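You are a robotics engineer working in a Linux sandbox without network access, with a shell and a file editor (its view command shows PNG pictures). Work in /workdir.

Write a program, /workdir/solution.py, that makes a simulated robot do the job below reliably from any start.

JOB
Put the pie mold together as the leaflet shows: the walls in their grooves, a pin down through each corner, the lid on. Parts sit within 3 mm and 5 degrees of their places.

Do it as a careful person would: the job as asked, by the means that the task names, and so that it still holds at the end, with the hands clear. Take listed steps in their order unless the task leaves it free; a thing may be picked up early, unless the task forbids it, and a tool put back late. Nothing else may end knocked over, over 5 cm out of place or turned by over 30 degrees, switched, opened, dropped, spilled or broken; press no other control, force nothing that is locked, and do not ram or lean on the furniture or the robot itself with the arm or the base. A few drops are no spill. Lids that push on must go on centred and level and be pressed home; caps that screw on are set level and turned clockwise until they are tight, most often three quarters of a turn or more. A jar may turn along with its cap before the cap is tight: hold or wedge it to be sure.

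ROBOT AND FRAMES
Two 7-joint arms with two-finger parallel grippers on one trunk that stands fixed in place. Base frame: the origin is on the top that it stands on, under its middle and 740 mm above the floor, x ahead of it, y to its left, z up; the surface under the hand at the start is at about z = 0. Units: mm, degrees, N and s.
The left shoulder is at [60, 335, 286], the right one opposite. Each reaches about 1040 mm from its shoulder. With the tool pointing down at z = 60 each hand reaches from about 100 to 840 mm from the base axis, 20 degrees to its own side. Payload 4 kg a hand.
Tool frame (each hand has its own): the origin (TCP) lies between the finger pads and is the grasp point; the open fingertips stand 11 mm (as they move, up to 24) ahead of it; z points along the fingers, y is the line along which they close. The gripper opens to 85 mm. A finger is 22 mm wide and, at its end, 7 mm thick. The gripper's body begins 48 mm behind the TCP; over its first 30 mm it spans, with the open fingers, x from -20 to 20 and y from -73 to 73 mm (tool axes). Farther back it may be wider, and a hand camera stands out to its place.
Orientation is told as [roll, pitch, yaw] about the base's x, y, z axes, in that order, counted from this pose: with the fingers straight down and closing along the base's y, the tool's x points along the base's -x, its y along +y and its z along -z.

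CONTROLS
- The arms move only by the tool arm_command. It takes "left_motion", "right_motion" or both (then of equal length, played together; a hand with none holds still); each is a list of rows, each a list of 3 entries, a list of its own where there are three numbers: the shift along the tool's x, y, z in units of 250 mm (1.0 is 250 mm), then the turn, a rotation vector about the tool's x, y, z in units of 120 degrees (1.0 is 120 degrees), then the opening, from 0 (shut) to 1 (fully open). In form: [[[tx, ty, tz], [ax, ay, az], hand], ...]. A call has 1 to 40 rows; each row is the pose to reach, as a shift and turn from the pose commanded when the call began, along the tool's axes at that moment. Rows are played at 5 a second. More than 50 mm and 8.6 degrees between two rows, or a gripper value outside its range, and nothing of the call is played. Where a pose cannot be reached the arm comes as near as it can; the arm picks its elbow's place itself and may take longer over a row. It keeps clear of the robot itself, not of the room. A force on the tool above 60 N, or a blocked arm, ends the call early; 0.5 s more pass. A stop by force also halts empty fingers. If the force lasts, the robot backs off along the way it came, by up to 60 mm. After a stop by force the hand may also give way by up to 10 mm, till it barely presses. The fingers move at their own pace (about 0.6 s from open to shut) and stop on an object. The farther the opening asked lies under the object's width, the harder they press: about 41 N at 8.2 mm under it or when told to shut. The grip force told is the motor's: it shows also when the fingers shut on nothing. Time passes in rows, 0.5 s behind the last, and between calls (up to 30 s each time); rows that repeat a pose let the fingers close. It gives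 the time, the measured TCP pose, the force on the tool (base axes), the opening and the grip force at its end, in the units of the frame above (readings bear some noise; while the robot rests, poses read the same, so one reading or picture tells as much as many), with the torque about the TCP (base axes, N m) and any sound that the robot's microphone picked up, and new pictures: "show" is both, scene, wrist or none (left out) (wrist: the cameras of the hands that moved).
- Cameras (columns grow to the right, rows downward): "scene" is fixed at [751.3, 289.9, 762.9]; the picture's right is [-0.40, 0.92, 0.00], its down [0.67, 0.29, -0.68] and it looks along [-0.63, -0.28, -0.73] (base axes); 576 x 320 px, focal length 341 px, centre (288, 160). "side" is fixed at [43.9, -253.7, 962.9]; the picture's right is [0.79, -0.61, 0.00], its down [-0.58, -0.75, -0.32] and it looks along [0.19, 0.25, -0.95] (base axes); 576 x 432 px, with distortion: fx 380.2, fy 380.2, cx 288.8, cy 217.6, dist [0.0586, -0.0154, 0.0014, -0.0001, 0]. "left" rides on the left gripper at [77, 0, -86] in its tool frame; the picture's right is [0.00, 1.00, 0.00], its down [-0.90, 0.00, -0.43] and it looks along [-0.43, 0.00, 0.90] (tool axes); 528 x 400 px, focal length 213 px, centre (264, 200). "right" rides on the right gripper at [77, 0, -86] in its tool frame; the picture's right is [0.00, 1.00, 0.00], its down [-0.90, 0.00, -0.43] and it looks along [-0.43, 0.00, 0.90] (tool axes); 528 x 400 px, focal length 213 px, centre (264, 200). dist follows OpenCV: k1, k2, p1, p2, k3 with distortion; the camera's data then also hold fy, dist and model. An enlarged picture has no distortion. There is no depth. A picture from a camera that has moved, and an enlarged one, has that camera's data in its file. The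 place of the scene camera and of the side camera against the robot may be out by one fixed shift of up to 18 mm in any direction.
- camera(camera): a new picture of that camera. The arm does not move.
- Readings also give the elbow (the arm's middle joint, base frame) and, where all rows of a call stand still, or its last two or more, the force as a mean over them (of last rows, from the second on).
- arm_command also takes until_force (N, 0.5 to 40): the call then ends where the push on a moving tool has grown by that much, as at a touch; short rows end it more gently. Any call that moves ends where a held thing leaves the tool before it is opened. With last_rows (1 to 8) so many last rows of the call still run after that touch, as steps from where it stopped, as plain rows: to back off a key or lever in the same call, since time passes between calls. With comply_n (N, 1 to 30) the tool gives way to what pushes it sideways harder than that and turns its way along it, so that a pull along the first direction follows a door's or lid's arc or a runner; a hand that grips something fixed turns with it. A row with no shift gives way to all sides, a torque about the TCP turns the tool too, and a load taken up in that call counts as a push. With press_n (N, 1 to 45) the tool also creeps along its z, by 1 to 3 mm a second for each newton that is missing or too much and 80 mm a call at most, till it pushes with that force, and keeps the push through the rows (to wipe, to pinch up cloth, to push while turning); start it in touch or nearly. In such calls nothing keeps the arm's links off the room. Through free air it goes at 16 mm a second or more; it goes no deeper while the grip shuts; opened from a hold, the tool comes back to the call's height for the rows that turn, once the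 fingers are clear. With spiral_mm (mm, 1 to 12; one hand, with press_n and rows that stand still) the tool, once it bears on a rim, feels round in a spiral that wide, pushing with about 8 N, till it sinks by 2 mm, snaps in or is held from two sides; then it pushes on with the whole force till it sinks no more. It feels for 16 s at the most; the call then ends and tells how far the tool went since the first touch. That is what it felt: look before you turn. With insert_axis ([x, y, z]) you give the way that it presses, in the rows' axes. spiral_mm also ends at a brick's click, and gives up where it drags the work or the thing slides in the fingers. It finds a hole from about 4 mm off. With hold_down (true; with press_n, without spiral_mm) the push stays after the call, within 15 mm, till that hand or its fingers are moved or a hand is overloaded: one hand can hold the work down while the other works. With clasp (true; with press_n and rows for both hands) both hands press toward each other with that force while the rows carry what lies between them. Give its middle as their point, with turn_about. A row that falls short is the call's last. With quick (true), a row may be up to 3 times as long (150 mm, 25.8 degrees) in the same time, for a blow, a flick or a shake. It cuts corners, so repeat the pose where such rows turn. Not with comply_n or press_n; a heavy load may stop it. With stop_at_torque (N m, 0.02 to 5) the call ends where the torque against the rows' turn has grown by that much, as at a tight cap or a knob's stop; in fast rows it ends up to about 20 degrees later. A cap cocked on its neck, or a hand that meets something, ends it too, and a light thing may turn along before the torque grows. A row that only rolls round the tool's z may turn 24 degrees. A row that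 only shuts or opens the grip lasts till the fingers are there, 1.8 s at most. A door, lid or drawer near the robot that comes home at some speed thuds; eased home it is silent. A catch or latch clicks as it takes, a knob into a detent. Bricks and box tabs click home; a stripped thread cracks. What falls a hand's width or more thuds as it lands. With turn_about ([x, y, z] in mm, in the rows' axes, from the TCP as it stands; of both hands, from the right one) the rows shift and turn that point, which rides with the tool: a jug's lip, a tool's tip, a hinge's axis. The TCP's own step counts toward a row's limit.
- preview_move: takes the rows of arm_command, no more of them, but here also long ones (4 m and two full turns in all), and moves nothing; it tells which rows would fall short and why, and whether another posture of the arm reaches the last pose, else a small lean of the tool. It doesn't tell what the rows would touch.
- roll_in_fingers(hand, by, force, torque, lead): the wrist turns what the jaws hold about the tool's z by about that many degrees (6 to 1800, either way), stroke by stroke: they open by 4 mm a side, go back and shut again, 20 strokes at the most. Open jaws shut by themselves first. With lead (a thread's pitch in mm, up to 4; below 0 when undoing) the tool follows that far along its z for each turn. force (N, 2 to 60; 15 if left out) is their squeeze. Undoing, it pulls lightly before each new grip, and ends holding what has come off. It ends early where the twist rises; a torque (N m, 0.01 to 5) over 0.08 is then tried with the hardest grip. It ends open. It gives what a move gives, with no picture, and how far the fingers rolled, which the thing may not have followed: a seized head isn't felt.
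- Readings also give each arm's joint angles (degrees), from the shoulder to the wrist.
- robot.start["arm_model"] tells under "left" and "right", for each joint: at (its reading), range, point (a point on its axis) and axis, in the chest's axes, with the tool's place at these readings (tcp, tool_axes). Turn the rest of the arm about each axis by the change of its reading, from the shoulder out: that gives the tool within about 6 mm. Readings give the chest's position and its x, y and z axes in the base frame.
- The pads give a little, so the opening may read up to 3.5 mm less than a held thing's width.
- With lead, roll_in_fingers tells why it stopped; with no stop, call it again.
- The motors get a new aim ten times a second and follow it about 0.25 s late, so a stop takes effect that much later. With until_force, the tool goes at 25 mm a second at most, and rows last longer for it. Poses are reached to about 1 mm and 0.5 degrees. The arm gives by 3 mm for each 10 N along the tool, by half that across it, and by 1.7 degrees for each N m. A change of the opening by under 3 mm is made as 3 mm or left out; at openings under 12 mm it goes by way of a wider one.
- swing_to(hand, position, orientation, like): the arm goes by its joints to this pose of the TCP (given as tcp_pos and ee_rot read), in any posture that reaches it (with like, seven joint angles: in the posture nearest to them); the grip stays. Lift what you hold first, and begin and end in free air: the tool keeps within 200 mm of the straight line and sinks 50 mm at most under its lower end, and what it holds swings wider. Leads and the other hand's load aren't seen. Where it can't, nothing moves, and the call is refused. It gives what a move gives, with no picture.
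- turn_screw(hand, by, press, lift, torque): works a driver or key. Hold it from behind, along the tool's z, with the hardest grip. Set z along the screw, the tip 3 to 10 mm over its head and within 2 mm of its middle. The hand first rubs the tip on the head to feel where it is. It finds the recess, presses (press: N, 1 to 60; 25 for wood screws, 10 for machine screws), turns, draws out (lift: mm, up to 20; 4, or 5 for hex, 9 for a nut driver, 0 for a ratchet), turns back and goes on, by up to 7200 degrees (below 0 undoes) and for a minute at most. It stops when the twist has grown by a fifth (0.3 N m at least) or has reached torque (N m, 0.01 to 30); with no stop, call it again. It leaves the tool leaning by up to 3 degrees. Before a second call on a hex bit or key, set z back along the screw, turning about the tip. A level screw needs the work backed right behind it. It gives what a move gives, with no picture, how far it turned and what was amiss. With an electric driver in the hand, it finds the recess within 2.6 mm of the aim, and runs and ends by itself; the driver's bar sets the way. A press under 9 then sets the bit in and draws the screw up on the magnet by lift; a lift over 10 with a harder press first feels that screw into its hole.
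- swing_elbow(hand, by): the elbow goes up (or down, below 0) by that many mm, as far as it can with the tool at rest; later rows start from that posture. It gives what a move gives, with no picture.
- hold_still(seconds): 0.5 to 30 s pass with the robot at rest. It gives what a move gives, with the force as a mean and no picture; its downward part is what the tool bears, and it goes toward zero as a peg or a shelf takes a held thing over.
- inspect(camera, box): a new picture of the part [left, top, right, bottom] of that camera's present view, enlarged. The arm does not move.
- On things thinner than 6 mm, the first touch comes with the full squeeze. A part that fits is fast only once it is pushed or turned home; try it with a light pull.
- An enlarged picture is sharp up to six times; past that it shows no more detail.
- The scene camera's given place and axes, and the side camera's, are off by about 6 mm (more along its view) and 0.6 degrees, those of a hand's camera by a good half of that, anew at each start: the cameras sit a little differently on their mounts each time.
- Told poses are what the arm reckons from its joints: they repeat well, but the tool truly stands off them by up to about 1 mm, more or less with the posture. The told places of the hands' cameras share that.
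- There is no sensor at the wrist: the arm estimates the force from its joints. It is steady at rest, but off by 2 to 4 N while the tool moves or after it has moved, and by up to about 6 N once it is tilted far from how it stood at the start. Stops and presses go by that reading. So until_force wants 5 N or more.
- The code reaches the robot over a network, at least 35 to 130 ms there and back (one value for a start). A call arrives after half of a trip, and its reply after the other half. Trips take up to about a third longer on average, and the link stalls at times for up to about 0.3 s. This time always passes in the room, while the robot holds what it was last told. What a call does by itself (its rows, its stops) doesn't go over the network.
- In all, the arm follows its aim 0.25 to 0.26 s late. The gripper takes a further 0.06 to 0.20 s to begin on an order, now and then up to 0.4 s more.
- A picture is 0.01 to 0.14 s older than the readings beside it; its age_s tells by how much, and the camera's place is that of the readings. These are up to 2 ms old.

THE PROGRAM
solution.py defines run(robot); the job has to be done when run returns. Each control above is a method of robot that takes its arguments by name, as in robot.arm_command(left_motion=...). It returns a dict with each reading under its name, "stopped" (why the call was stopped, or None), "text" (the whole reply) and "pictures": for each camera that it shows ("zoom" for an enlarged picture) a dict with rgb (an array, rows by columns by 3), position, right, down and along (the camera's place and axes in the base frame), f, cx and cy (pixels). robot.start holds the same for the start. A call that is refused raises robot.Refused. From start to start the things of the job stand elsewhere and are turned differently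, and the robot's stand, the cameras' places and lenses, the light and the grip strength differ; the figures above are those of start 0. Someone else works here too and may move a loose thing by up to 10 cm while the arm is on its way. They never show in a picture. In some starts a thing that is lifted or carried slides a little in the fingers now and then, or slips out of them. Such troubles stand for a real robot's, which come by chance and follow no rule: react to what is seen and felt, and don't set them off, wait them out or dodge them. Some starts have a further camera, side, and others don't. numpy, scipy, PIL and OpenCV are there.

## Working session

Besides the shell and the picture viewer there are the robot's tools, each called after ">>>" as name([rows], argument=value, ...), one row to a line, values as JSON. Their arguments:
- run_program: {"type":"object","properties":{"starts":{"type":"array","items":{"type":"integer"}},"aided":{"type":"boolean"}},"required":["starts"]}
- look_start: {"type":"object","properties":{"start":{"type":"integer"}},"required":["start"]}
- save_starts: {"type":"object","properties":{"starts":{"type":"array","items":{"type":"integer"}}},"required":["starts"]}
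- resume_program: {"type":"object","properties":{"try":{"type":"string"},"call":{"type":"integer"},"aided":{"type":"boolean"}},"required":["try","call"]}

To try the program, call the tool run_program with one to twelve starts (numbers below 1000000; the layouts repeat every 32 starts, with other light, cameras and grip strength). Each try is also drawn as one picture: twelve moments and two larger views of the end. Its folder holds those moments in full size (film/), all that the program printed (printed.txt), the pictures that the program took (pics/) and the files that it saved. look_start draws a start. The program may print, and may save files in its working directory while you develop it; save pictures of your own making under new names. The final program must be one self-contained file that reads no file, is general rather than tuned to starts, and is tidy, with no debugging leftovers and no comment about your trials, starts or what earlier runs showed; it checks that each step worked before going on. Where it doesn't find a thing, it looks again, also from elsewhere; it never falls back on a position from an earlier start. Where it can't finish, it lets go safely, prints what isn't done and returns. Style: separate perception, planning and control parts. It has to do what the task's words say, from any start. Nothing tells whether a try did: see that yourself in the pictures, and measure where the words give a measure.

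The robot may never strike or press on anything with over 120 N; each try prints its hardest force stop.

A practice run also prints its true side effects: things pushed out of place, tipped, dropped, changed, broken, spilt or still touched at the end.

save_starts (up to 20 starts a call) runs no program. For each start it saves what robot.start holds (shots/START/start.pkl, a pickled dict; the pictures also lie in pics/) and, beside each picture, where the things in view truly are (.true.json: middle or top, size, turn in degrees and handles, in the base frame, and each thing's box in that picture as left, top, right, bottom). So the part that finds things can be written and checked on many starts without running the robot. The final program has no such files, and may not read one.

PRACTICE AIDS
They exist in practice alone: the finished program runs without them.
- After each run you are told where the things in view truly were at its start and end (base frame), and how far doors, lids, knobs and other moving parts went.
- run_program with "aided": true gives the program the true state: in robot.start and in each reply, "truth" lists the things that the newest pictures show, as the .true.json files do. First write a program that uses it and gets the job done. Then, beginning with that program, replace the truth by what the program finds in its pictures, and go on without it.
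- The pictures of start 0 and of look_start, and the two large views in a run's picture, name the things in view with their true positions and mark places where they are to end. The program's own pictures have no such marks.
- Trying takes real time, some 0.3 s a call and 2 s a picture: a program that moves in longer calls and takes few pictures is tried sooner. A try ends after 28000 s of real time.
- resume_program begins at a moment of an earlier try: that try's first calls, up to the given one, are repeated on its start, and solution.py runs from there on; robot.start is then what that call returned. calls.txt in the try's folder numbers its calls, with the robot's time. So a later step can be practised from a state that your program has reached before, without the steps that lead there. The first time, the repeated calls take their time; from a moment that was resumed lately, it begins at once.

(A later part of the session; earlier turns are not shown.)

```bash
cd /workdir && cat src/60_control.py
```

```text
# ======================================================================================
# Control: moving one arm and its camera
# ======================================================================================

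PARKED_JOINTS = np.array([0.0, 0, 0, 38, 0, 108, 0])


class Setback(Exception):
    """A step did not work out; the job looks again and tries anew."""


class Arm:
    """One arm: what it was last told, what it last read, and what it holds."""

    def __init__(self, robot, name):
        self.robot, self.name, self.reading = robot, name, robot.start
        chest = pose(robot.start["chest position"], Rotation.from_matrix(np.array(robot.start["chest axes"]).T).as_matrix())
        self.chain = Chain(robot.start["arm_model"][name], chest)
        self.side = np.sign(self.chain.root[1])
        self.aim, self.grip, self.parked = self.pose, FULL_OPENING, False
        self.load, self.grasp = None, None
        picture = robot.start["pictures"][name]
        self.focal, self.middle = picture["f"], np.array([picture["cx"], picture["cy"]])
        self.frame = np.array(picture["rgb"].shape[1::-1])
        self.camera = inverse(self.pose) @ View.told_pose(picture)

    @property
    def pose(self):
        axes = Rotation.from_euler("xyz", self.reading[self.name + "_ee_rot"], degrees=True).as_matrix()
        return pose(self.reading[self.name + "_tcp_pos"], axes @ TOOL_DOWN)

    @property
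    def opening(self):
        return max(self.reading[self.name + "_opening"], 0.0)

    @property
    def force(self):
        return np.array(self.reading[self.name + "_wrist_force"])

    @property
    def joints(self):
        return np.array(self.reading[self.name + "_joint angles"])

    @property
    def hand(self):
        return Body(hand_shape(round(self.opening)), self.pose)

    @property
    def carried(self):
        """The load where it now is."""
        return Body(self.load.shape, self.pose @ self.load.pose)

    def rows(self, path):
        """Rows for a path; the turn stays continuous past half a turn."""
        rows, last = [], np.zeros(3)
        for place in path:
            local = inverse(self.aim) @ place
            spin = Rotation.from_matrix(local[:3, :3]).as_rotvec(degrees=True)
            last = min(spin, spin - 360 * unit(spin), key=lambda option: np.linalg.norm(option - last))
            rows.append([(local[:3, 3] / 250).tolist(), (last / 120).tolist(), float(self.grip / FULL_OPENING)])
        return rows

    def can_follow(self, path):
        picked = path[::-1][::int(np.ceil(len(path) / 40))][::-1]
        try:
            reply = self.robot.preview_move(**{self.name + "_motion": self.rows(picked)})
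        except self.robot.Refused as refusal:
            log("   preview refused", refusal)  # DEV
            return False
        if "fall short" in reply["text"]: log("   preview", reply["text"][:200], self.joints.round(), path[-1][:3, 3].round())  # DEV
        return "fall short" not in reply["text"]

    def follow(self, path, touching=False, **options):
        """Plays a path. Gives why it stopped early, or None."""
        while path:
            count = next((i for i, place in enumerate(path[:40]) if gap(self.aim, place)[1] > 100), min(40, len(path)))
            piece, path = path[:max(count, 1)], path[max(count, 1):]
            self.reading = self.robot.arm_command(**{self.name + "_motion": self.rows(piece)}, show="none", **options)
            stopped = self.reading["stopped"] or ("out of reach" if "out of reach" in self.reading["text"] else None)
            if stopped:
                log("   stopped", self.name, stopped, self.pose[:3, 3], self.force)  # DEV
                self.aim = self.pose
                return stopped
            miss = twist_between(piece[-1], self.pose)
            self.aim = twisted(piece[-1], miss * (0 if touching else 1.0 if np.linalg.norm(miss[:3]) > 4 else 0.25))
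        return None

    def move(self, goal, step=45.0):
        """Goes straight to the goal, through free air."""
        stopped = self.follow(straight(self.aim, goal, step))
        if stopped:
            raise Setback(f"the {self.name} arm was stopped: {stopped}")

    def feel(self, goal, step=2.0, force=10.0):
        """Creeps toward the goal. Tells whether something holds the tool back; a second, slower touch confirms it."""
        way, touched = unit(goal[:3, 3] - self.pose[:3, 3]), False
        while not touched and self.follow(straight(self.aim, goal, step), touching=True, until_force=force):
            touched = self.follow(straight(self.aim, goal, 1.0)[:10], touching=True, until_force=force)
        log("   feel", bool(touched), twist_between(goal, self.pose)[:3].round(1), self.force)  # DEV
        self.check_load()
        return bool(touched) or (goal - self.pose)[:3, 3] @ way > 1.5

    def wiggle(self, middle, radius):
        """Circles outward and back in round a pose, level with the table."""
        radii = radius * np.interp(np.arange(28), (0, 10, 20, 27), (0.2, 1, 1, 0))
        self.follow([shifted(middle, size * turn(Z, 45 * i)[:, 0]) for i, size in enumerate(radii)], touching=True)
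        log("   wiggle", twist_between(middle, self.pose)[:3].round(1), self.force)  # DEV

    def ease_down(self, goal, step=2.0, press=0.0):
        """Lowers the load to the goal, shaking it past edges that it catches on. Gives how far above it it stays."""
        def above():
            return self.pose[2, 3] - goal[2, 3]

        for radius in (0, 1.3, 2.2):
            if radius:
                self.wiggle(shifted(goal, max(above() - 2, 0) * Z), radius)
            self.feel(shifted(goal, -press * Z), step, 8.0)
            if above() < 1:
                break
        return above()

    def check_load(self):
        if self.load and self.opening < max(self.grasp.width - 4, 0.8):
            shape, self.load = self.load.shape, None
            raise Setback(f"a {NAMES[shape]} slipped out of the fingers")

    def settle(self, goal, tolerance=(0.3, 0.15)):
        """Goes to the goal and takes out what the arm is still off by."""
        self.move(goal, 15.0)
        for _ in range(3):
            if (np.array(gap(self.pose, goal)) < tolerance).all():
                break
            self.aim = self.pose
            self.move(goal)

    def set_grip(self, opening):
        self.grip = float(np.clip(opening, 0, FULL_OPENING))
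        self.follow([self.aim] * 5, touching=True)

    def swing(self, goal, like):
        """Goes by the joints; tells whether the arm got there."""
        angles = Rotation.from_matrix(goal[:3, :3] @ TOOL_DOWN).as_euler("xyz", degrees=True)
        try:
            self.reading = self.robot.swing_to(hand=self.name, position=goal[:3, 3].tolist(),
                                               orientation=angles.tolist(), like=like.tolist())
        except self.robot.Refused as refusal:
            log("   swing refused", self.name, refusal, self.joints.round(), like.round())  # DEV
            return False
        arrived = gap(self.pose, goal)[0] < 4 and not self.reading["stopped"]
        if not arrived: log("   swing failed", self.name, self.reading["text"][:200])  # DEV
        self.aim = goal if arrived else self.pose
        return arrived

    def rise(self, height):
        """Lifts the hand and its load straight up until all is above the height."""
        lift = height - lowest(self.aim, self.opening, self.load)
        if lift > 1:
            self.follow(straight(self.aim, shifted(self.aim, lift * Z)))

    def withdraw(self):
        """Takes the hand, with what it still holds, up and out of whatever it is among."""
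        if self.load and self.opening < max(self.grasp.width - 4, 0.8):
            self.load = None
        if not self.parked:
            self.aim = self.pose
            if not self.load and self.pose[2, 3] < 250:
                self.follow(straight(self.aim, backed_off(self.aim, 40), 10.0))
            if self.load and lowest(self.aim, self.opening, self.load) < 75:
                self.feel(shifted(self.aim, 60 * Z), 5.0, 20.0)
            self.rise(CRUISE + 30)

    def change_posture(self, goal, room):
        """Swings, high over the table, into the posture that suits the goal."""
        (posture,), _ = self.chain.postures([goal])
        if not self.parked:
            self.rise(300)
        for x, y in ((310, 200 * self.side), (330, 60 * self.side), (380, 300 * self.side)):
            tools = [tool_down((x, y, 400 if self.load else 340), yaw) for yaw in range(0, 360, 15)]
            joints, strains = self.chain.postures(tools)
            best = np.argmin(strains + np.abs(joints[:, 6] - posture[6]) / 30)
            if room.clearance([tools[best]], self.opening, self.load) > 20 and self.swing(tools[best], joints[best]):
                self.parked = False
                return
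        raise Setback(f"the {self.name} arm finds no way to its work")

    def travel(self, goal, room):
        """Goes to a goal in free air, round whatever is in the way."""
        for fresh_posture in (self.parked, True):
            if fresh_posture:
                self.change_posture(goal, room)
            for path in itertools.islice(plan_routes(self, goal, room), 4):
                if self.can_follow(path):
                    stopped = self.follow(path)
                    log("  travel", self.name, len(path), goal[:3, 3].round(), self.joints.round(), stopped or "")  # DEV
                    if stopped:
                        raise Setback(f"the {self.name} arm was stopped: {stopped}")
                    return
        raise Setback(f"the {self.name} arm finds no route")

    def park(self, room):
        """Folds the arm up, out of the other's way."""
        if not self.parked:
            self.rise(300)
            joints = PARKED_JOINTS + [0, 0, 0, 0, 0, 0, np.clip(self.joints[6], -90, 90)]
            goal = self.chain.poses(joints)[0]
            if not self.swing(goal, joints):
                self.change_posture(tool_down((330, 200 * self.side, 340), 150 * self.side), room)
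                if not self.swing(goal, joints):
                    raise Setback(f"the {self.name} arm cannot be folded up")
            self.parked = True

    def pixels(self, tool, points):
        """Where the points show in the camera's whole picture with the tool at a pose, and their depths."""
        local = apply(inverse(tool @ self.camera), points)
        depth = np.maximum(local[:, 2:], 30)
        return self.middle + self.focal * local[:, :2] / depth, depth

    def frame_round(self, points, margin):
        """The part of the picture that holds the points with margin (mm) round them."""
        pixels, depth = self.pixels(self.pose, points)
        pad = margin * self.focal / depth
        low, high = np.clip((pixels - pad).min(0), 0, self.frame), np.clip((pixels + pad).max(0), 0, self.frame)
        size = self.frame * np.clip(((high - low) / self.frame).max(), 1 / 5.5, 1)
        corner = np.clip((low + high - size) / 2, 0, self.frame - size)
        return [*corner, *(corner + size)]

    def pictures(self, boxes):
        """Views of parts of the camera's picture, once the arm rests."""
        self.reading = self.robot.hold_still(seconds=0.5)
        self.check_load()
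        shot = Shot(self.pose @ self.camera, [self.hand])
        return [View(self.robot.inspect(camera=self.name, box=[int(round(edge)) for edge in box])["pictures"]["zoom"], shot)
                for box in boxes]

    def look_at(self, *point_sets, margin=12.0):
        return self.pictures([self.frame_round(points, margin) for points in point_sets])

    def calibrate(self):
        """Finds how the camera sits on the hand."""
        if self.opening < FULL_OPENING - 1:
            self.set_grip(FULL_OPENING)
        lines = apply(self.pose, OPEN_FINGERS.skeleton)
        views = self.look_at(*(lines[side * OPEN_FINGERS.skeleton[:, 1] > 0] for side in (1, -1)))
        views[0].shot.hand.clear()
        self.camera = self.camera @ camera_error(views, self.pose)

    def look_round(self):
        """Views of all that the fingers leave free, and of the whole picture."""
        return self.pictures([np.tile(self.frame, 2) * box for box in ((0, 0, 0.59, 0.59), (0.41, 0, 1, 0.59), (0, 0, 1, 1))])
```

```bash
cd /workdir && cat src/70_job.py src/90_dev.py
```

```text
# ======================================================================================
# The job
# ======================================================================================

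SURVEY_HEIGHT = 430.0
NEAR_STATIONS = [((190, -200), (230, -250)), ((190, -10), (270, -50)), ((440, -10), (290, -50)), ((440, -230), (250, -250)),
                 ((440, 130), (290, 130)), ((440, 380), (290, 380)), ((230, 370), (320, 380)), ((190, 130), (290, 150))]
FAR_STATIONS = [((600, -40), (640, 30)), ((740, 10), (700, 60)), ((700, 170), (700, 80)), ((560, 220), (620, 100))]

# The stops of a part on its way in: how far outward of its place and how far above it. A short wall comes
# down outside the long walls' knuckles and then slides in between them, so that their roundness guides it.
APPROACHES = {LONG_WALL: ((-12, 96), (-12, 20)), SHORT_WALL: ((17, 96), (17, 58), (17, 34), (3.2, 34), (3.2, 16)),
              PIN: ((0, 85), (0, 62)), LID: ((0, 47), (0, 28), (0, 15))}
MOST_SETBACKS, MOST_IN_A_ROW = 14, 6


class Job:
    def __init__(self, robot):
        self.robot = robot
        self.arms = [Arm(robot, "right"), Arm(robot, "left")]
        self.table = Table([arm.chain.root for arm in self.arms])

    def room(self, *left_out):
        return Room(self.table.obstacles(*left_out))

    def other(self, arm):
        return self.arms[arm is self.arms[0]]

    def travel(self, arm, goal):
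        """Takes one arm somewhere, with the other out of its way."""
        self.other(arm).park(self.room())
        arm.travel(goal, self.room())

    # ---------------------------------------------------------------------------- looking

    def go_and_see(self, arm, eyes, points):
        """Brings the camera to one of the eyes; tells whether that worked."""
        tool = plan_viewpoint(arm, eyes, points, self.room())
        if tool is None:
            return False
        if not arm.load and arm.grip < FULL_OPENING:
            arm.set_grip(FULL_OPENING)
        self.travel(arm, tool)
        return True

    def tour(self, stations):
        views = []
        for arm in sorted(self.arms, key=lambda arm: arm.parked):
            for eye, middle in stations:
                ring = [[*middle, 30] + 150 * turn(Z, yaw)[:, 0] for yaw in range(0, 360, 30)]
                if (eye[1] > 50) == (arm.side > 0) and self.go_and_see(arm, [np.array([*eye, SURVEY_HEIGHT])], ring):
                    views += arm.look_round()
        return views

    def survey(self):
        """Looks over the table, further out too if something is missing, and finds everything anew."""
        table, views = self.table, []
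        held = [arm.load for arm in self.arms if arm.load]
        for stations in (NEAR_STATIONS, FAR_STATIONS):
            more = self.tour(stations)
            if more:
                views += more
                if not table.leaflet:
                    table.find_leaflet(views)
                table.search_mold(views)
                if table.placed:
                    self.inspect_mold(min(self.arms, key=lambda arm: arm.parked))
                table.take_stock(views, held)
            if table.base and not any(table.missing(shape, held) for shape in NAMES):
                break
        dump("survey", views, self)  # DEV
        if not table.base:
            raise Setback("the mold's base is not in sight")

    def look_from_sides(self, arm, points, across, count=2):
        """Views of the points from eyes round them, starting in the direction across."""
        views, middle = [], np.mean(points, 0)
        for side in range(count):
            bearings = 360 / count * side + np.array([0, 35, -35, 70, -70])
            eyes = [middle + reach * turn(Z, bearing) @ across + 220 * Z for reach in (120, 60) for bearing in bearings]
            if self.go_and_see(arm, eyes, points):
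                views += arm.look_at(points, margin=20)
        return views

    def examine(self, arm, part):
        """Looks closely at a loose part; gives the views."""
        across = unit(np.cross(part.pose[:3, 0], Z)) if part.shape is not PIN else unit(np.cross(part.centre - arm.chain.root, Z))
        views = self.look_from_sides(arm, part.corners, across)
        if not views or not self.table.refresh(part, views):
            raise Setback(f"a {NAMES[part.shape]} is not where it was")
        return views

    def inspect_mold(self, arm):
        """Checks from two sides that the placed parts sit in their places; those that do not count as loose."""
        table = self.table
        points = np.vstack([body.corners for body in table.mold])
        across = table.base.pose[:3, :3] @ unit([1, 1.5, 0])
        views = self.look_from_sides(arm, points, across) or self.look_from_sides(self.other(arm), points, across)
        misfits = table.misfits(views)
        snap("inspect", views, table.mold, table.bodies())  # DEV
        for place, (beside, above, match) in misfits.items():
            locked = any(PLACES.index(other) > PLACES.index(place) and other.shape is not place.shape for other in misfits)
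            if match < 0.28 or beside > 3 + locked or above > 2.4 + 2 * locked:
                print(f"a {NAMES[place.shape]} does not sit in its place")
                table.loose.append(table.placed.pop(place))

    def sight_load(self, arm, views, steady=False):
        """Notes how the load sits in the fingers; gives it where it is."""
        arm.load.pose = arm.grasp.clamped(arm.load)
        load = fit_load(arm.carried, arm.pose @ arm.grasp.pads, views, self.table.bodies(), steady)
        arm.load.pose = inverse(arm.pose) @ load.pose
        log("   load", descr(load), twist_between(arm.grasp.pads, arm.load.pose @ arm.grasp.tool @ arm.grasp.pads).round(1))  # DEV
        return load

    def sight(self, arm, place, spread=0.4, steady=False):
        """Sees the load and the mold in the same pictures."""
        views = arm.look_at(np.vstack([arm.carried.corners, self.table.base.corners]), self.near_end(arm, place))
        load = self.sight_load(arm, views, steady)
        match = self.table.locate_mold(views, [load], spread, 0.6)
        log("   mold %.2f" % match, descr(self.table.base), "rel", twist_between(place.pose, inverse(self.table.base.pose) @ load.pose).round(2))  # DEV
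        snap("sight", views, [load, *self.table.mold], self.table.bodies())  # DEV
        if match < 0.3:
            raise Setback("the mold is not where it was")

    def near_end(self, arm, place):
        """The part of the load that lies toward the camera, as it is now and in its place."""
        cloud = arm.load.cloud
        local = arm.load.shape.cloud[cloud[:, 0] > cloud[:, 0].max() - 50]
        return np.vstack([apply(arm.carried.pose, local), apply(self.table.nearest_goal(place, arm.carried), local)])

    # ---------------------------------------------------------------------------- taking

    def grip(self, arm, part, grasp):
        """Closes in on a part from just over it and takes hold."""
        tool = part.pose @ grasp.tool
        advance = fingertip(grasp.width) - fingertip(grasp.opening)
        arm.settle(backed_off(tool, 26), (0.6, 0.4))
        on_table = lowest(backed_off(tool, -2), grasp.width) < BOARD_TOP + 6
        if arm.feel(backed_off(tool, -advance - 1) if on_table else tool, 2.0 if on_table else 4.0):
            short = -apply(inverse(tool), arm.pose[:3, 3])[2]
            if not on_table or short + advance > 9:
                raise Setback(f"the fingers met something at a {NAMES[part.shape]}")
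            tool = backed_off(tool, max(short + advance + 0.2, 0))
        arm.move(tool)
        arm.set_grip(0)
        log("  grip", arm.name, arm.opening, arm.force)  # DEV
        if not -4 < arm.opening - grasp.width < 2.5 or arm.opening < 0.8:
            arm.set_grip(grasp.opening)
            raise Setback(f"the fingers missed a {NAMES[part.shape]}")
        arm.load, arm.grasp = Body(part.shape, grasp.clamped(Body(part.shape, inverse(arm.pose) @ part.pose))), grasp

    def pick(self, arm, part, grasp, views):
        self.travel(arm, backed_off(part.pose @ grasp.tool, 95))
        above = arm.look_at(part.corners, margin=20)
        check = polish(Body(part.shape, part.pose), above, self.table.bodies(part), rough_belief(part, 0.5), 0.7)
        log("  hover", descr(check))  # DEV
        snap("hover", above, [check], self.table.bodies(part))  # DEV
        if check.match < 0.3 or np.linalg.norm(check.centre - part.centre) > 5:
            raise Setback(f"a {NAMES[part.shape]} has moved")
        polish(part, views + above, self.table.bodies(part), rough_belief(part, 0.4), 0.6)
        log("  final", descr(part))  # DEV
        arm.set_grip(grasp.opening)
        self.grip(arm, part, grasp)
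        self.table.loose.remove(part)
        arm.move(shifted(arm.aim, 32 * Z), 8.0)

    def fetch(self):
        """Picks up what lies in the mold's way, else a part whose turn it is. Gives the arm that holds it."""
        table = self.table

        def plan(part):
            return plan_pick(part, table.goals(part.shape) if part.shape is table.due else [], self.arms, self.room(part))

        parts = table.in_the_way() or [part for part in table.loose if part.shape is table.due]
        plans = [(way, part) for way, part in zip(map(plan, parts), parts) if way]
        if not plans:
            raise Setback(f"no {NAMES[table.due]} is in reach")
        (cost, arm, _), part = min(plans, key=lambda option: option[0][0] - option[1].centre[2] / 5 * (len(table.in_the_way()) > 1))
        log("fit", descr(part), arm.name, "%.1f" % cost)  # DEV
        views = self.examine(arm, part)
        way = plan(part)
        if not way:
            raise Setback(f"a {NAMES[part.shape]} cannot be taken")
        self.pick(way[1], part, way[2], views)
        return way[1]

    def hand_over(self, giver):
        """Passes a wall that was lying to the other hand, which takes it by its upper edge. Gives that arm."""
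        taker, shape = self.other(giver), giver.load.shape
        way = plan_meeting(shape, giver, giver.grasp, taker, self.table.goals(shape), self.room())
        if not way:
            raise Setback(f"the hands cannot pass a {NAMES[shape]} between them")
        _, meeting, take = way
        self.travel(giver, meeting @ inverse(giver.load.pose))
        wall = self.sight_load(giver, giver.look_at(giver.carried.corners))
        taker.set_grip(take.opening)
        taker.travel(backed_off(wall.pose @ take.tool, 90), Room([*self.table.obstacles(), giver.hand, wall]))
        views = taker.look_at(wall.corners)
        polish(wall, views, [giver.hand], Belief(wall.pose, (2, 2, 2, 1, 1, 1), pose(wall.centre)), 0.6)
        log("  taker sees", descr(wall), twist_between(giver.carried.pose, wall.pose).round(1))  # DEV
        snap("taker", views, [wall], [giver.hand])  # DEV
        self.grip(taker, wall, take)
        giver.load = None
        giver.set_grip(FULL_OPENING)
        giver.move(backed_off(giver.aim, 90), 20.0)
        return taker

    # ---------------------------------------------------------------------------- putting

    def aim_for(self, place, spin):
        """Where the part has to go, given how the parts that it meets truly stand."""
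        goal = self.table.goal(place, spin)
        if place.shape is PIN:
            holes = [apply(wall.pose, wall.shape.knuckle_top * [end, 1, 1])
                     for wall in self.table.placed.values() if wall.shape is SHORT_WALL for end in (1, -1)]
            hole = min(holes, key=lambda hole: np.linalg.norm(hole - goal[:3, 3]))
            return shifted(goal, (hole - goal[:3, 3]) * [1, 1, 0])
        return goal

    def stand_on_rim(self, arm, tool):
        """Stands a wall beside its groove, which levels it in the fingers and tells how high it is held."""
        arm.feel(shifted(tool, -12 * Z), 1.5, 14.0)
        goal, wall = tool @ arm.load.pose, arm.carried.pose
        pitch = goal[:3, 1] * (twist_between(wall, goal)[3:] @ goal[:3, 1])
        wall = twisted_about(wall, np.concatenate([np.zeros(3), pitch]), (arm.pose @ arm.grasp.pads)[:3, 3])
        rise = goal[2, 3] - wall[2, 3]
        log("   rim: pitch %.1f rise %.1f" % (pitch @ goal[:3, 1], rise))  # DEV
        if not -9 < rise < 4:
            return False
        arm.load.pose = inverse(arm.pose) @ shifted(wall, rise * Z)
        arm.aim = arm.pose
        arm.move(shifted(arm.aim, 3 * Z))
        return True

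    def insert(self, arm, place, spin):
        """Lowers the load into its place, looking at both on the way. Tells whether it went home."""
        def tool(outward, height):
            return self.aim_for(place, spin) @ pose((0, outward, height)) @ inverse(arm.load.pose)

        stops = APPROACHES[place.shape]
        self.travel(arm, tool(*stops[0]))
        self.sight(arm, place, 1.0)
        for stop, onward in zip(stops, stops[1:]):
            arm.settle(tool(*stop))
            if arm.feel(tool(*onward), 4.0 if onward[1] < stop[1] else 1.5, 8.0):
                return False
            self.sight(arm, place)
        arm.settle(tool(*stops[-1]))
        if place.shape in WALLS:
            rim = BOARD_TOP - GROOVE_FLOOR
            if not self.stand_on_rim(arm, tool(stops[-1][0], rim)):
                return False
            arm.settle(tool(0, rim + 3))
            self.sight(arm, place, steady=True)
            arm.settle(tool(0, rim + 2.5))
        left = arm.ease_down(tool(0, 0), 2.0 if place.shape is PIN else 1.0, press=3.5)
        log("   left %.1f" % left)  # DEV
        return left < (12 if place.shape is PIN else 2)

    def let_go(self, arm):
        """Opens the fingers and takes the hand away. Gives the part as it was left."""
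        arm.check_load()
        arm.aim = arm.pose
        part, arm.load = arm.carried, None
        arm.set_grip(arm.grasp.release)
        arm.move(backed_off(arm.aim, 35), 10.0)
        arm.rise(CRUISE + 30)
        return part

    def set_down(self, arm):
        """Stands the load on a bare spot of the table."""
        rest = plan_rest(arm, self.arms, self.table)
        if rest is None:
            raise Setback(f"there is no room to put a {NAMES[arm.load.shape]} down")
        log("  set down at", rest[:3, 3].round(), heading(rest[:3, 0]))  # DEV
        self.travel(arm, shifted(rest @ inverse(arm.load.pose), CRUISE * Z))
        self.sight_load(arm, arm.look_at(arm.carried.corners))
        tool = rest @ inverse(arm.load.pose)
        arm.settle(shifted(tool, CRUISE * Z), (1, 0.4))
        if not arm.feel(shifted(tool, 14 * Z), 5.0):
            arm.feel(shifted(tool, -5 * Z), 1.0, 8.0)
            arm.aim = arm.pose
        if arm.pose[2, 3] > tool[2, 3] + BOARD_TOP + 4:
            raise Setback("something lies on the spot that seemed bare")
        self.table.loose.append(self.let_go(arm))

    def deliver(self, arm):
        """Puts the load in its place; or down, if it is not its turn or the other arm has to take it on."""
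        table, shape = self.table, arm.load.shape
        ways = [(place, spin) for place in table.open_places(shape) for spin in place.turns]
        best = plan_delivery(arm, table.goals(shape), self.room()) if shape is table.due else None
        if best is None:
            return self.set_down(arm)
        for _ in range(3):
            if self.insert(arm, *ways[best]):
                table.placed[ways[best][0]] = self.let_go(arm)
                return self.inspect_mold(arm)
            arm.withdraw()
        raise Setback(f"a {NAMES[shape]} does not go in")

    # ---------------------------------------------------------------------------- the steps

    def step(self):
        arm = next((arm for arm in self.arms if arm.load), None) or self.fetch()
        self.deliver(self.hand_over(arm) if arm.grasp.flat else arm)

    def work(self):
        """Fits part after part; after a setback it draws back and looks anew. Gives up after too many."""
        setbacks, idle, most, fresh = 0, 0, 0, False
        while self.table.due and setbacks < MOST_SETBACKS and idle < MOST_IN_A_ROW:
            try:
                if not fresh:
                    for arm in sorted(self.arms, key=lambda arm: bool(arm.load)):
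                        arm.withdraw()
                    self.survey()
                    fresh = True
                self.step()
            except (Setback, self.robot.Refused) as setback:
                print("setback:", setback)
                log("SETBACK", setback)  # DEV
                setbacks, fresh = setbacks + 1, False
            idle, most = 0 if len(self.table.placed) > most else idle + 1, max(most, len(self.table.placed))

    def finish(self):
        """Leaves both hands empty and clear, and says what is not done."""
        for arm in self.arms:
            try:
                arm.withdraw()
                if arm.load:
                    self.set_down(arm)
            except (Setback, self.robot.Refused) as setback:
                print("setback:", setback)
        undone = [NAMES[place.shape] for place in PLACES if place not in self.table.placed]
        print("not in place: " + ", ".join(undone) if undone else "the pie mold is together")


def run(robot):
    dev_start(robot)  # DEV
    job = Job(robot)
    for arm in job.arms:
        arm.calibrate()
    job.work()
    job.finish()
import pickle, time
np.set_printoptions(suppress=True,precision=2,linewidth=200)
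TAG={BASE:'base',LONG_WALL:'long',SHORT_WALL:'short',LID:'lid',PIN:'pin',LEAFLET:'leaf'}
TRUE={BASE:'pie mold base',LONG_WALL:'long mold wall',SHORT_WALL:'short mold wall',LID:'pie mold lid',PIN:'corner pin',LEAFLET:'leaflet'}
DEV=dict(n=0,truth=[],calls=0,file=None,t0=time.process_time())
def dev_start(robot):
    for side in ('left','right'):
        if side not in robot.start['pictures']: robot.start['pictures'][side]=robot.camera(camera=side)['pictures'][side]
    DEV.update(n=0,truth=robot.start.get('truth') or [],calls=0,file=open('log.txt','w'))
    for name in ('arm_command','hold_still','swing_to','inspect','preview_move','swing_elbow','camera'):
        def wrap(f):
            def g(**k):
                r=f(**k);DEV['calls']+=1
                for t in r.get('truth') or []:
                    same=[o for o in DEV['truth'] if o['name']==t['name']]
                    DEV['truth']=[o for o in DEV['truth'] if not(o['name']==t['name'] and np.linalg.norm(np.array(o['centre'])-t['centre'])<25)]+[t]
                return r
            return g
        try: setattr(robot,name,wrap(getattr(robot,name)))
        except Exception as e: print('wrap',e)
def log(*a):
    if DEV['file']: print('%4d %3.0f'%(DEV['calls'],time.process_time()-DEV['t0']),*a,file=DEV['file'],flush=True)
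def descr(b):
    s='%s %.2f %s yaw=%.1f lean=%.1f'%(TAG[b.shape],b.match,np.round(b.centre,1),heading(b.pose[:3,0]),b.lean)
    ts=[t for t in DEV['truth'] if t['name']==TRUE[b.shape]]
    if ts and b.shape is not LEAFLET:
        t=min(ts,key=lambda t:np.linalg.norm(b.centre-t['centre']))
        dy=(heading(b.pose[:3,0])-t['yaw'])%360-180
        if b.shape in (BASE,LID): dy=(dy+90)%180-90
        s+=' <%s %.0f t%d>'%(np.round(b.centre-t['centre'],1),0 if b.shape is PIN else dy,t['tilt'])
    return s
def pack(views):
    shots=list(dict.fromkeys(v.shot for v in views))
    return dict(shots=[dict(told=s.pose,hand=[(b.pose,0,round(-2*b.shape.high[5][1])) for b in s.hand[:1]]) for s in shots],
      views=[dict(png=cv2.imencode('.png',v.rgb)[1],f=v.focal,cx=v.middle[0]+.5,cy=v.middle[1]+.5,shot=shots.index(v.shot)) for v in views])
SHAPES={v:k for k,v in globals().items() if isinstance(v,Shape)}
def packb(bodies): return [(SHAPES.get(b.shape),b.pose,b.match) for b in bodies if b.shape in SHAPES]
def dump(name,views,job):
    DEV['n']+=1
    pickle.dump(dict(pack(views),extra=dict(truth=DEV['truth'],bodies=packb(job.table.bodies()))),open('%03d_%s.pkl'%(DEV['n'],name),'wb'))
    log('mounts',*[a.camera[:3,3] for a in job.arms])
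def snap(name,views,bodies,others):
    DEV['n']+=1
    pickle.dump(dict(pack(views),extra=dict(truth=DEV['truth'],bodies=packb(bodies),others=packb([o for o in others if o not in bodies]))),open('%03d_%s.pkl'%(DEV['n'],name),'wb'))
    log('   snap',DEV['n'],name)
```

```bash
cd /workdir && ls dev runs && cat dev/lib.py dev/L dev/x_pin.py /tmp/s.py /tmp/s2.py
```

```text
dev:
L
P.pkl
S.pkl
build.py
c1.py
c2.py
common.py
d1.py
d2.py
d3.py
d4.py
dump.py
e1.py
ed.py
ex.py
f1.py
f2.py
f3.py
f4.py
f5.py
f6.py
g.py
l2.py
lay.py
lib.py
m.png
m0.py
m1.png
m1.py
m2.py
meas.py
mont.py
mounts.pkl
o_b0_0.png
o_b0_1.png
o_b0_2.png
o_b1_0.png
o_b1_1.png
o_b1_2.png
o_b2_0.png
o_b2_1.png
o_b2_2.png
o_b3_0.png
o_b3_1.png
o_b3_2.png
o_b4_0.png
o_b4_1.png
o_b4_2.png
o_lid0_0.png
o_lid0_1.png
o_lid0_2.png
o_lid1_0.png
o_lid1_1.png
o_lid1_2.png
o_lid2_0.png
o_lid2_1.png
o_lid2_2.png
o_lid3_0.png
o_lid3_1.png
o_lid3_2.png
o_lw0_0.png
o_lw0_1.png
o_lw0_2.png
o_lw1_0.png
o_lw1_1.png
o_lw1_2.png
o_lw2_0.png
o_lw2_1.png
o_lw2_2.png
o_lw3_0.png
o_lw3_1.png
o_lw3_2.png
o_lw4_0.png
o_lw4_1.png
o_lw4_2.png
o_lw5_0.png
o_lw5_1.png
o_lw5_2.png
o_pin0_0.png
o_pin1_0.png
o_sw0_0.png
o_sw1_0.png
o_sw2_0.png
o_sw3_0.png
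o_sw4_0.png
p1.py
p2.py
p3.py
p4.py
p5.py
p6.py
p7.py
pf.py
r_lw.png
r_sw.png
show.py
show2.py
t1.py
v1.py
v2.py
v3.py
x_cal.py
x_pin.py

runs:
003_start0
004_start0
005_start0
006_start0
007_start0
008_start0
009_start12
009_start17
009_start18
009_start19
009_start2
009_start25
009_start28
009_start3
009_start31
009_start5
009_start7
009_start9
010_start0
011_start0
012_start0
012_start10
012_start13
012_start16
012_start4
012_start6
013_start0
014_start0
015_start0
015_start10
015_start4
015_start6
016_start10
016_start12
016_start2
016_start4
016_start6
016_start9
017_start12
018_start12
019_start12
import os
os.environ['OMP_NUM_THREADS']='1';os.environ['OPENBLAS_NUM_THREADS']='1'
import pickle,glob,sys,re,time,json
for f in sorted(glob.glob('/workdir/src/[0-8]*.py')): exec(compile(open(f).read(),f,'exec'))
np.set_printoptions(suppress=True,precision=2,linewidth=170)
def load_views(f,cal=False):
    d=pickle.load(open(f,'rb'))
    shots=[Shot(s['told'],[Body(hand_shape(round(2*abs(h[1])) if len(h)==2 else h[2]),h[0]) for h in s['hand']]) for s in d['shots']]
    views=[View(dict(rgb=cv2.imdecode(v['png'],1),f=v['f'],cx=v['cx'],cy=v['cy']),shots[v['shot']]) for v in d['views']]
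    if cal:
        for m in set(s['mount'] for s in d['shots']):
            own=[sh for sh,s in zip(shots,d['shots']) if s['mount']==m];Es=[]
            for sh in own[:3]:
                v=min((v for v in views if v.shot is sh),key=lambda v:v.focal);h=sh.hand;sh.hand=[]
                Es.append(twist_between(np.eye(4),camera_error([v],h[0].pose)));sh.hand=h
            for sh in own: sh.pose=sh.pose@twisted(np.eye(4),np.median(Es,0))
    return views,d['extra']
def draw(v,bodies,sc=1):
    im=cv2.resize(v.rgb[:,:,::-1],None,fx=sc,fy=sc,interpolation=cv2.INTER_CUBIC)
    im=(255*(im/255.)**0.7).astype(np.uint8)
    for b in bodies:
        _,px,n,_,w=v.outline(b,bodies)
        for q,ww in zip((px+.5)*sc-.5,w): cv2.circle(im,tuple(np.round(q*8).astype(int)),6,(0,255,0) if ww>.7 else (255,0,255),-1,cv2.LINE_AA,3)
    return im
def mont(ims,cols,sc=1,name='m'):
    H=max(i.shape[0] for i in ims);W=max(i.shape[1] for i in ims)
    ims=[np.pad(i if i.ndim==3 else np.dstack([i]*3),((0,H-i.shape[0]),(0,W-i.shape[1]),(0,0))) for i in ims]
    while len(ims)%cols: ims.append(np.zeros_like(ims[0]))
    m=np.vstack([np.hstack(ims[i:i+cols]) for i in range(0,len(ims),cols)])
    if sc!=1:m=cv2.resize(m,None,fx=sc,fy=sc,interpolation=cv2.INTER_AREA if sc<1 else cv2.INTER_CUBIC)
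    cv2.imwrite(f'/workdir/dev/{name}.png',m)
KINDS={'pie mold base':BASE,'long mold wall':LONG_WALL,'short mold wall':SHORT_WALL,'pie mold lid':LID,'corner pin':PIN,'leaflet':LEAFLET}
TAG={BASE:'base',LONG_WALL:'long',SHORT_WALL:'short',LID:'lid',PIN:'pin',LEAFLET:'leaf'}
SURVEYS=(2,3,5,7,9,12,17,18,19,25,28,31)
FIXED=[Body(ARM_FOOT,pose((60,330,0))),Body(ARM_FOOT,pose((60,-330,0))),Body(TRUNK,pose())]
def true_centre(t):
    c=np.array(t['centre'],float)
    if t['name']=='leaflet': c=c+turn(Z,t['yaw'])@[0,-19,0]
    return c
def nearest_truth(T,b):
    ts=[t for t in T if KINDS.get(t['name']) is b.shape]
    if not ts: return None,999
    t=min(ts,key=lambda t:np.linalg.norm(true_centre(t)-b.centre))
    return t,np.linalg.norm(true_centre(t)-b.centre)
def descr(b):
    return '%s c=%s yaw=%.1f tilt=%.1f'%(TAG[b.shape],np.round(b.centre,1),heading(b.pose[:3,0]),angle_between(b.pose[:3,2],Z))
def log(*a): print(*a)
def snap(*a): pass
def load_snap(f):
    views,ex=load_views(f)
    mk=lambda L:[Body(globals()[n],p) for n,p,m in L]
    return views,mk(ex.get('bodies',[])),mk(ex.get('others',[])),ex['truth']
def draw(v,bodies,others=(),sc=1):
    im=cv2.resize(v.rgb[:,:,::-1],None,fx=sc,fy=sc,interpolation=cv2.INTER_CUBIC)
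    im=(255*(im/255.)**0.7).astype(np.uint8)
    for b in bodies:
        _,px,n,_,w=v.outline(b,[*bodies,*others])
        for q,ww in zip((px+.5)*sc-.5,w): cv2.circle(im,tuple(np.round(q*8).astype(int)),6,(0,255,0) if ww>.7 else (255,0,255),-1,cv2.LINE_AA,3)
    return im
def rundir(s): return sorted(glob.glob(f'/workdir/runs/*_start{s}'))[-1] if str(s).isdigit() else '/workdir/runs/'+s
#!/bin/bash
# L start [from] [to]  : compact log
d=$(ls -d /workdir/runs/*_start$1 | tail -1)
grep -vE "travel|snap|load held|stopped" $d/log.txt | awk -v a=${2:-0} -v b=${3:-99999} '$1>=a && $1<=b' | sed -E 's/ +/ /g; s/\[ /[/g; s/ \]/]/g; s/^ ?([0-9]+) [0-9]+/\1/' | cut -c1-${W:-170}
def run(robot):
    dev_start(robot)
    arms=[Arm(robot,'right'),Arm(robot,'left')]
    room=Room([Body(TRUNK,np.eye(4)),Body(LEAFLET,pose((455,80,3),turn(Z,-89)@turn(X,-30)))])
    r,l=arms
    for a in arms: print(a.name,a.pose[:3,3],a.joints,a.opening)
    r.park(room)
    l.set_grip(85); l.parked=l.pose[2,3]>500
    l.travel(tool_down((330,200,300),150),room)
    l.calibrate()
    c=np.array([420,166,4.])
    for off in ((-95,0,150),(-70,-70,150),(-70,70,150),(-130,0,120)):
        best=None
        for y in range(0,360,15):
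          for p in (-30,-15,0,15,30):
            t=tool_down(yaw=y,pitch=p)
            t=shifted(t,c+off-(t@l.camera)[:3,3])
            px=l.pixels(t,c[None])[0][0]
            s=l.chain.postures([t])[1][0]+np.linalg.norm(px-[264,150])/40
            if best is None or s<best[0]:
                s+=crowding(room.clearance([t],85)-5)+(0 if lowest(t,85)>85 else 99)
                if best is None or s<best[0]: best=(s,t)
        print(best[0],best[1][:3,3])
        if best[0]>50: continue
        l.travel(best[1],room)
        snap('pin',l.look_at(c[None],margin=42),[],[])
exec(open('/workdir/dev/lib.py').read())
out=[]
log=lambda *a:out.append(' '.join(map(str,a))) if 'point' in a[0] else None
for s in (4,12,2,6,10):
  d='/workdir/runs/016_start%d'%s;k=0
  for f in sorted(glob.glob(d+'/*_sight.pkl')):
    ex=pickle.load(open(f,'rb'))['extra']
    if ex['bodies'][0][0]!='PIN': continue
    views,bodies,others,T=load_snap(f);tool=views[0].shot.hand[0].pose
    g=grasps(Body(PIN,np.eye(4)))[0];pads=tool@g.pads
    b=Body(PIN,tool@inverse(g.tool))
    b=fit_load(b,pads,views,others,True);b=fit_load(b,pads,views,others,True);fit_point(b,pads,views[1])
    loc=inverse(tool)@b.pose;k+=1
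    print(s,f[-13:-10],'tip',loc[:2,3].round(1),out[-1],end='\n' if k%2==0 else '  |  ')
exec(open('/workdir/dev/lib.py').read())
log=lambda *a:None
ims=[]
for s,ns in ((12,(39,40,35)),(2,(35,53,86,41)),(10,(44,))):
  d='/workdir/runs/016_start%d'%s
  for n in ns:
    views,bodies,others,T=load_snap(glob.glob(d+'/%03d_*.pkl'%n)[0]);tool=views[0].shot.hand[0].pose
    g=grasps(Body(PIN,np.eye(4)))[0];pads=tool@g.pads
    b=Body(PIN,tool@inverse(g.tool))
    b=fit_load(b,pads,views,others,True);b=fit_load(b,pads,views,others,True);fit_point(b,pads,views[1])
    v=views[1];c=v.project(b.pose[:3,3])[0].astype(int);x0,y0=c[0]-18,max(c[1]-26,0)
    im=cv2.resize(draw(v,[])[y0:y0+52,x0:x0+36],None,fx=6,fy=6,interpolation=cv2.INTER_CUBIC)
    p=pose(b.pose[:3,3],np.stack([np.cross(pads[:3,1],b.pose[:3,2]),pads[:3,1],b.pose[:3,2]],1))
    if apply(inverse(p),v.eye)[0]<0:p=p@pose(axes=turn(Z,180))
    px=v.outline(Body(PIN_POINT,p))[1];print(s,n,len(px),len(PIN_POINT.edges),v.grain,c)
    for q in px: cv2.circle(im,tuple(((q-[x0,y0]+.5)*6).astype(int)),1,(0,255,0),-1)
    ims.append(im)
mont(ims,8)
```

```bash
cd /workdir && python /tmp/s2.py && ls runs/019_start12 && grep -h -i -A12 '"corner pin"' shots/0/pics/*side*.true.json | head -40
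```

```text
12 39 16 16 0.006336639169603586 [263 122]
12 40 16 16 0.006066503468900919 [261 105]
12 35 16 16 0.0066728852689266205 [266 140]
2 35 16 16 0.007022039964795113 [264 133]
2 53 16 16 0.0071382368914783 [261 116]
2 86 16 16 0.00813047681003809 [260 139]
2 41 16 16 0.007598425727337599 [262 112]
10 44 16 16 0.011263136751949787 [267 114]
001_pin.pkl
002_pin.pkl
003_pin.pkl
calls.txt
film
film.png
log.txt
pics
printed.txt
solution.py
{"time_s": 0.0, "things": [{"name": "pie mold base", "centre": [257.0, 92.0, 4.0], "size": [175.0, 95.0, 8.0], "yaw": -104.0, "tilt": 0, "foot_top_z": [0.0, 8.0], "box": [244, 155, 302, 223]}, {"name": "long mold wall", "centre": [295.0, 304.0, 41.0], "size": [181.0, 20.0, 66.0], "yaw": 0.0, "tilt": 0, "foot_top_z": [8.0, 74.0], "box": [210, 97, 265, 141]}, {"name": "short mold wall", "centre": [264.0, -289.0, 33.0], "size": [101.0, 20.0, 66.0], "yaw": 20.0, "tilt": 0, "foot_top_z": [0.0, 66.0], "box": [358, 278, 386, 318]}, {"name": "long mold wall", "centre": [298.0, 438.0, 33.0], "size": [181.0, 20.0, 66.0], "yaw": -173.0, "tilt": 0, "foot_top_z": [0.0, 66.0], "box": [184, 65, 235, 112]}, {"name": "short mold wall", "centre": [131.0, -201.0, 33.0], "size": [101.0, 20.0, 66.0], "yaw": 62.0, "tilt": 0, "foot_top_z": [0.0, 66.0], "box": [297, 279, 312, 324]}, {"name": "corner pin", "centre": [226.0, 241.0, 42.0], "size": [14.0, 14.0, 68.0], "yaw": -90.0, "tilt": 2, "foot_top_z": [8.0, 76.0], "box": [226, 140, 232, 152]}, {"name": "corner pin", "centre": [291.0, 241.0, 42.0], "size": [14.0, 14.0, 68.0], "yaw": -90.0, "tilt": 2, "foot_top_z": [8.0, 76.0], "box": [246, 127, 251, 139]}, {"name": "corner pin", "centre": [211.0, -79.0, 42.0], "size": [14.0, 14.0, 68.0], "yaw": -90.0, "tilt": 2, "foot_top_z": [8.0, 76.0], "box": [296, 236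, 301, 245]}, {"name": "corner pin", "centre": [276.0, -79.0, 42.0], "size": [14.0, 14.0, 68.0], "yaw": -90.0, "tilt": 2, "foot_top_z": [8.0, 76.0], "box": [317, 221, 322, 230]}, {"name": "pie mold lid", "centre": [357.0, -155.0, 24.0], "size": [156.0, 76.0, 32.0], "yaw": -90.0, "tilt": 0, "foot_top_z": [8.0, 40.0], "box": [331, 203, 392, 267]}, {"name": "leaflet", "centre": [540.0, -57.0, 133.0], "size": [420.0, 193.0, 265.0], "yaw": -87.0, "tilt": 0, "foot_top_z": [0.0, 265.0], "box": [310, 39, 488, 248]}, {"name": "mold parts board", "centre": [295.0, -150.0, 17.0], "size": [200.0, 210.0, 34.0], "yaw": -90.0, "tilt": 0, "foot_top_z": [0.0, 34.0], "box": [286, 198, 396, 303]}, {"name": "mold parts board", "centre": [295.0, 310.0, 17.0], "size": [200.0, 210.0, 34.0], "yaw": -90.0, "tilt": 0, "foot_top_z": [0.0, 34.0], "box": [189, 84, 286, 169]}, {"name": "sweet bun", "centre": [857.0, 109.0, 286.0], "corners": [[892.0, 90.0, 290.0], [876.0, 139.0, 293.0], [825.0, 132.0, 294.0], [839.0, 75.0, 286.0]], "top_z": 307.0, "box": [460, -4, 483, 1]}]}
```

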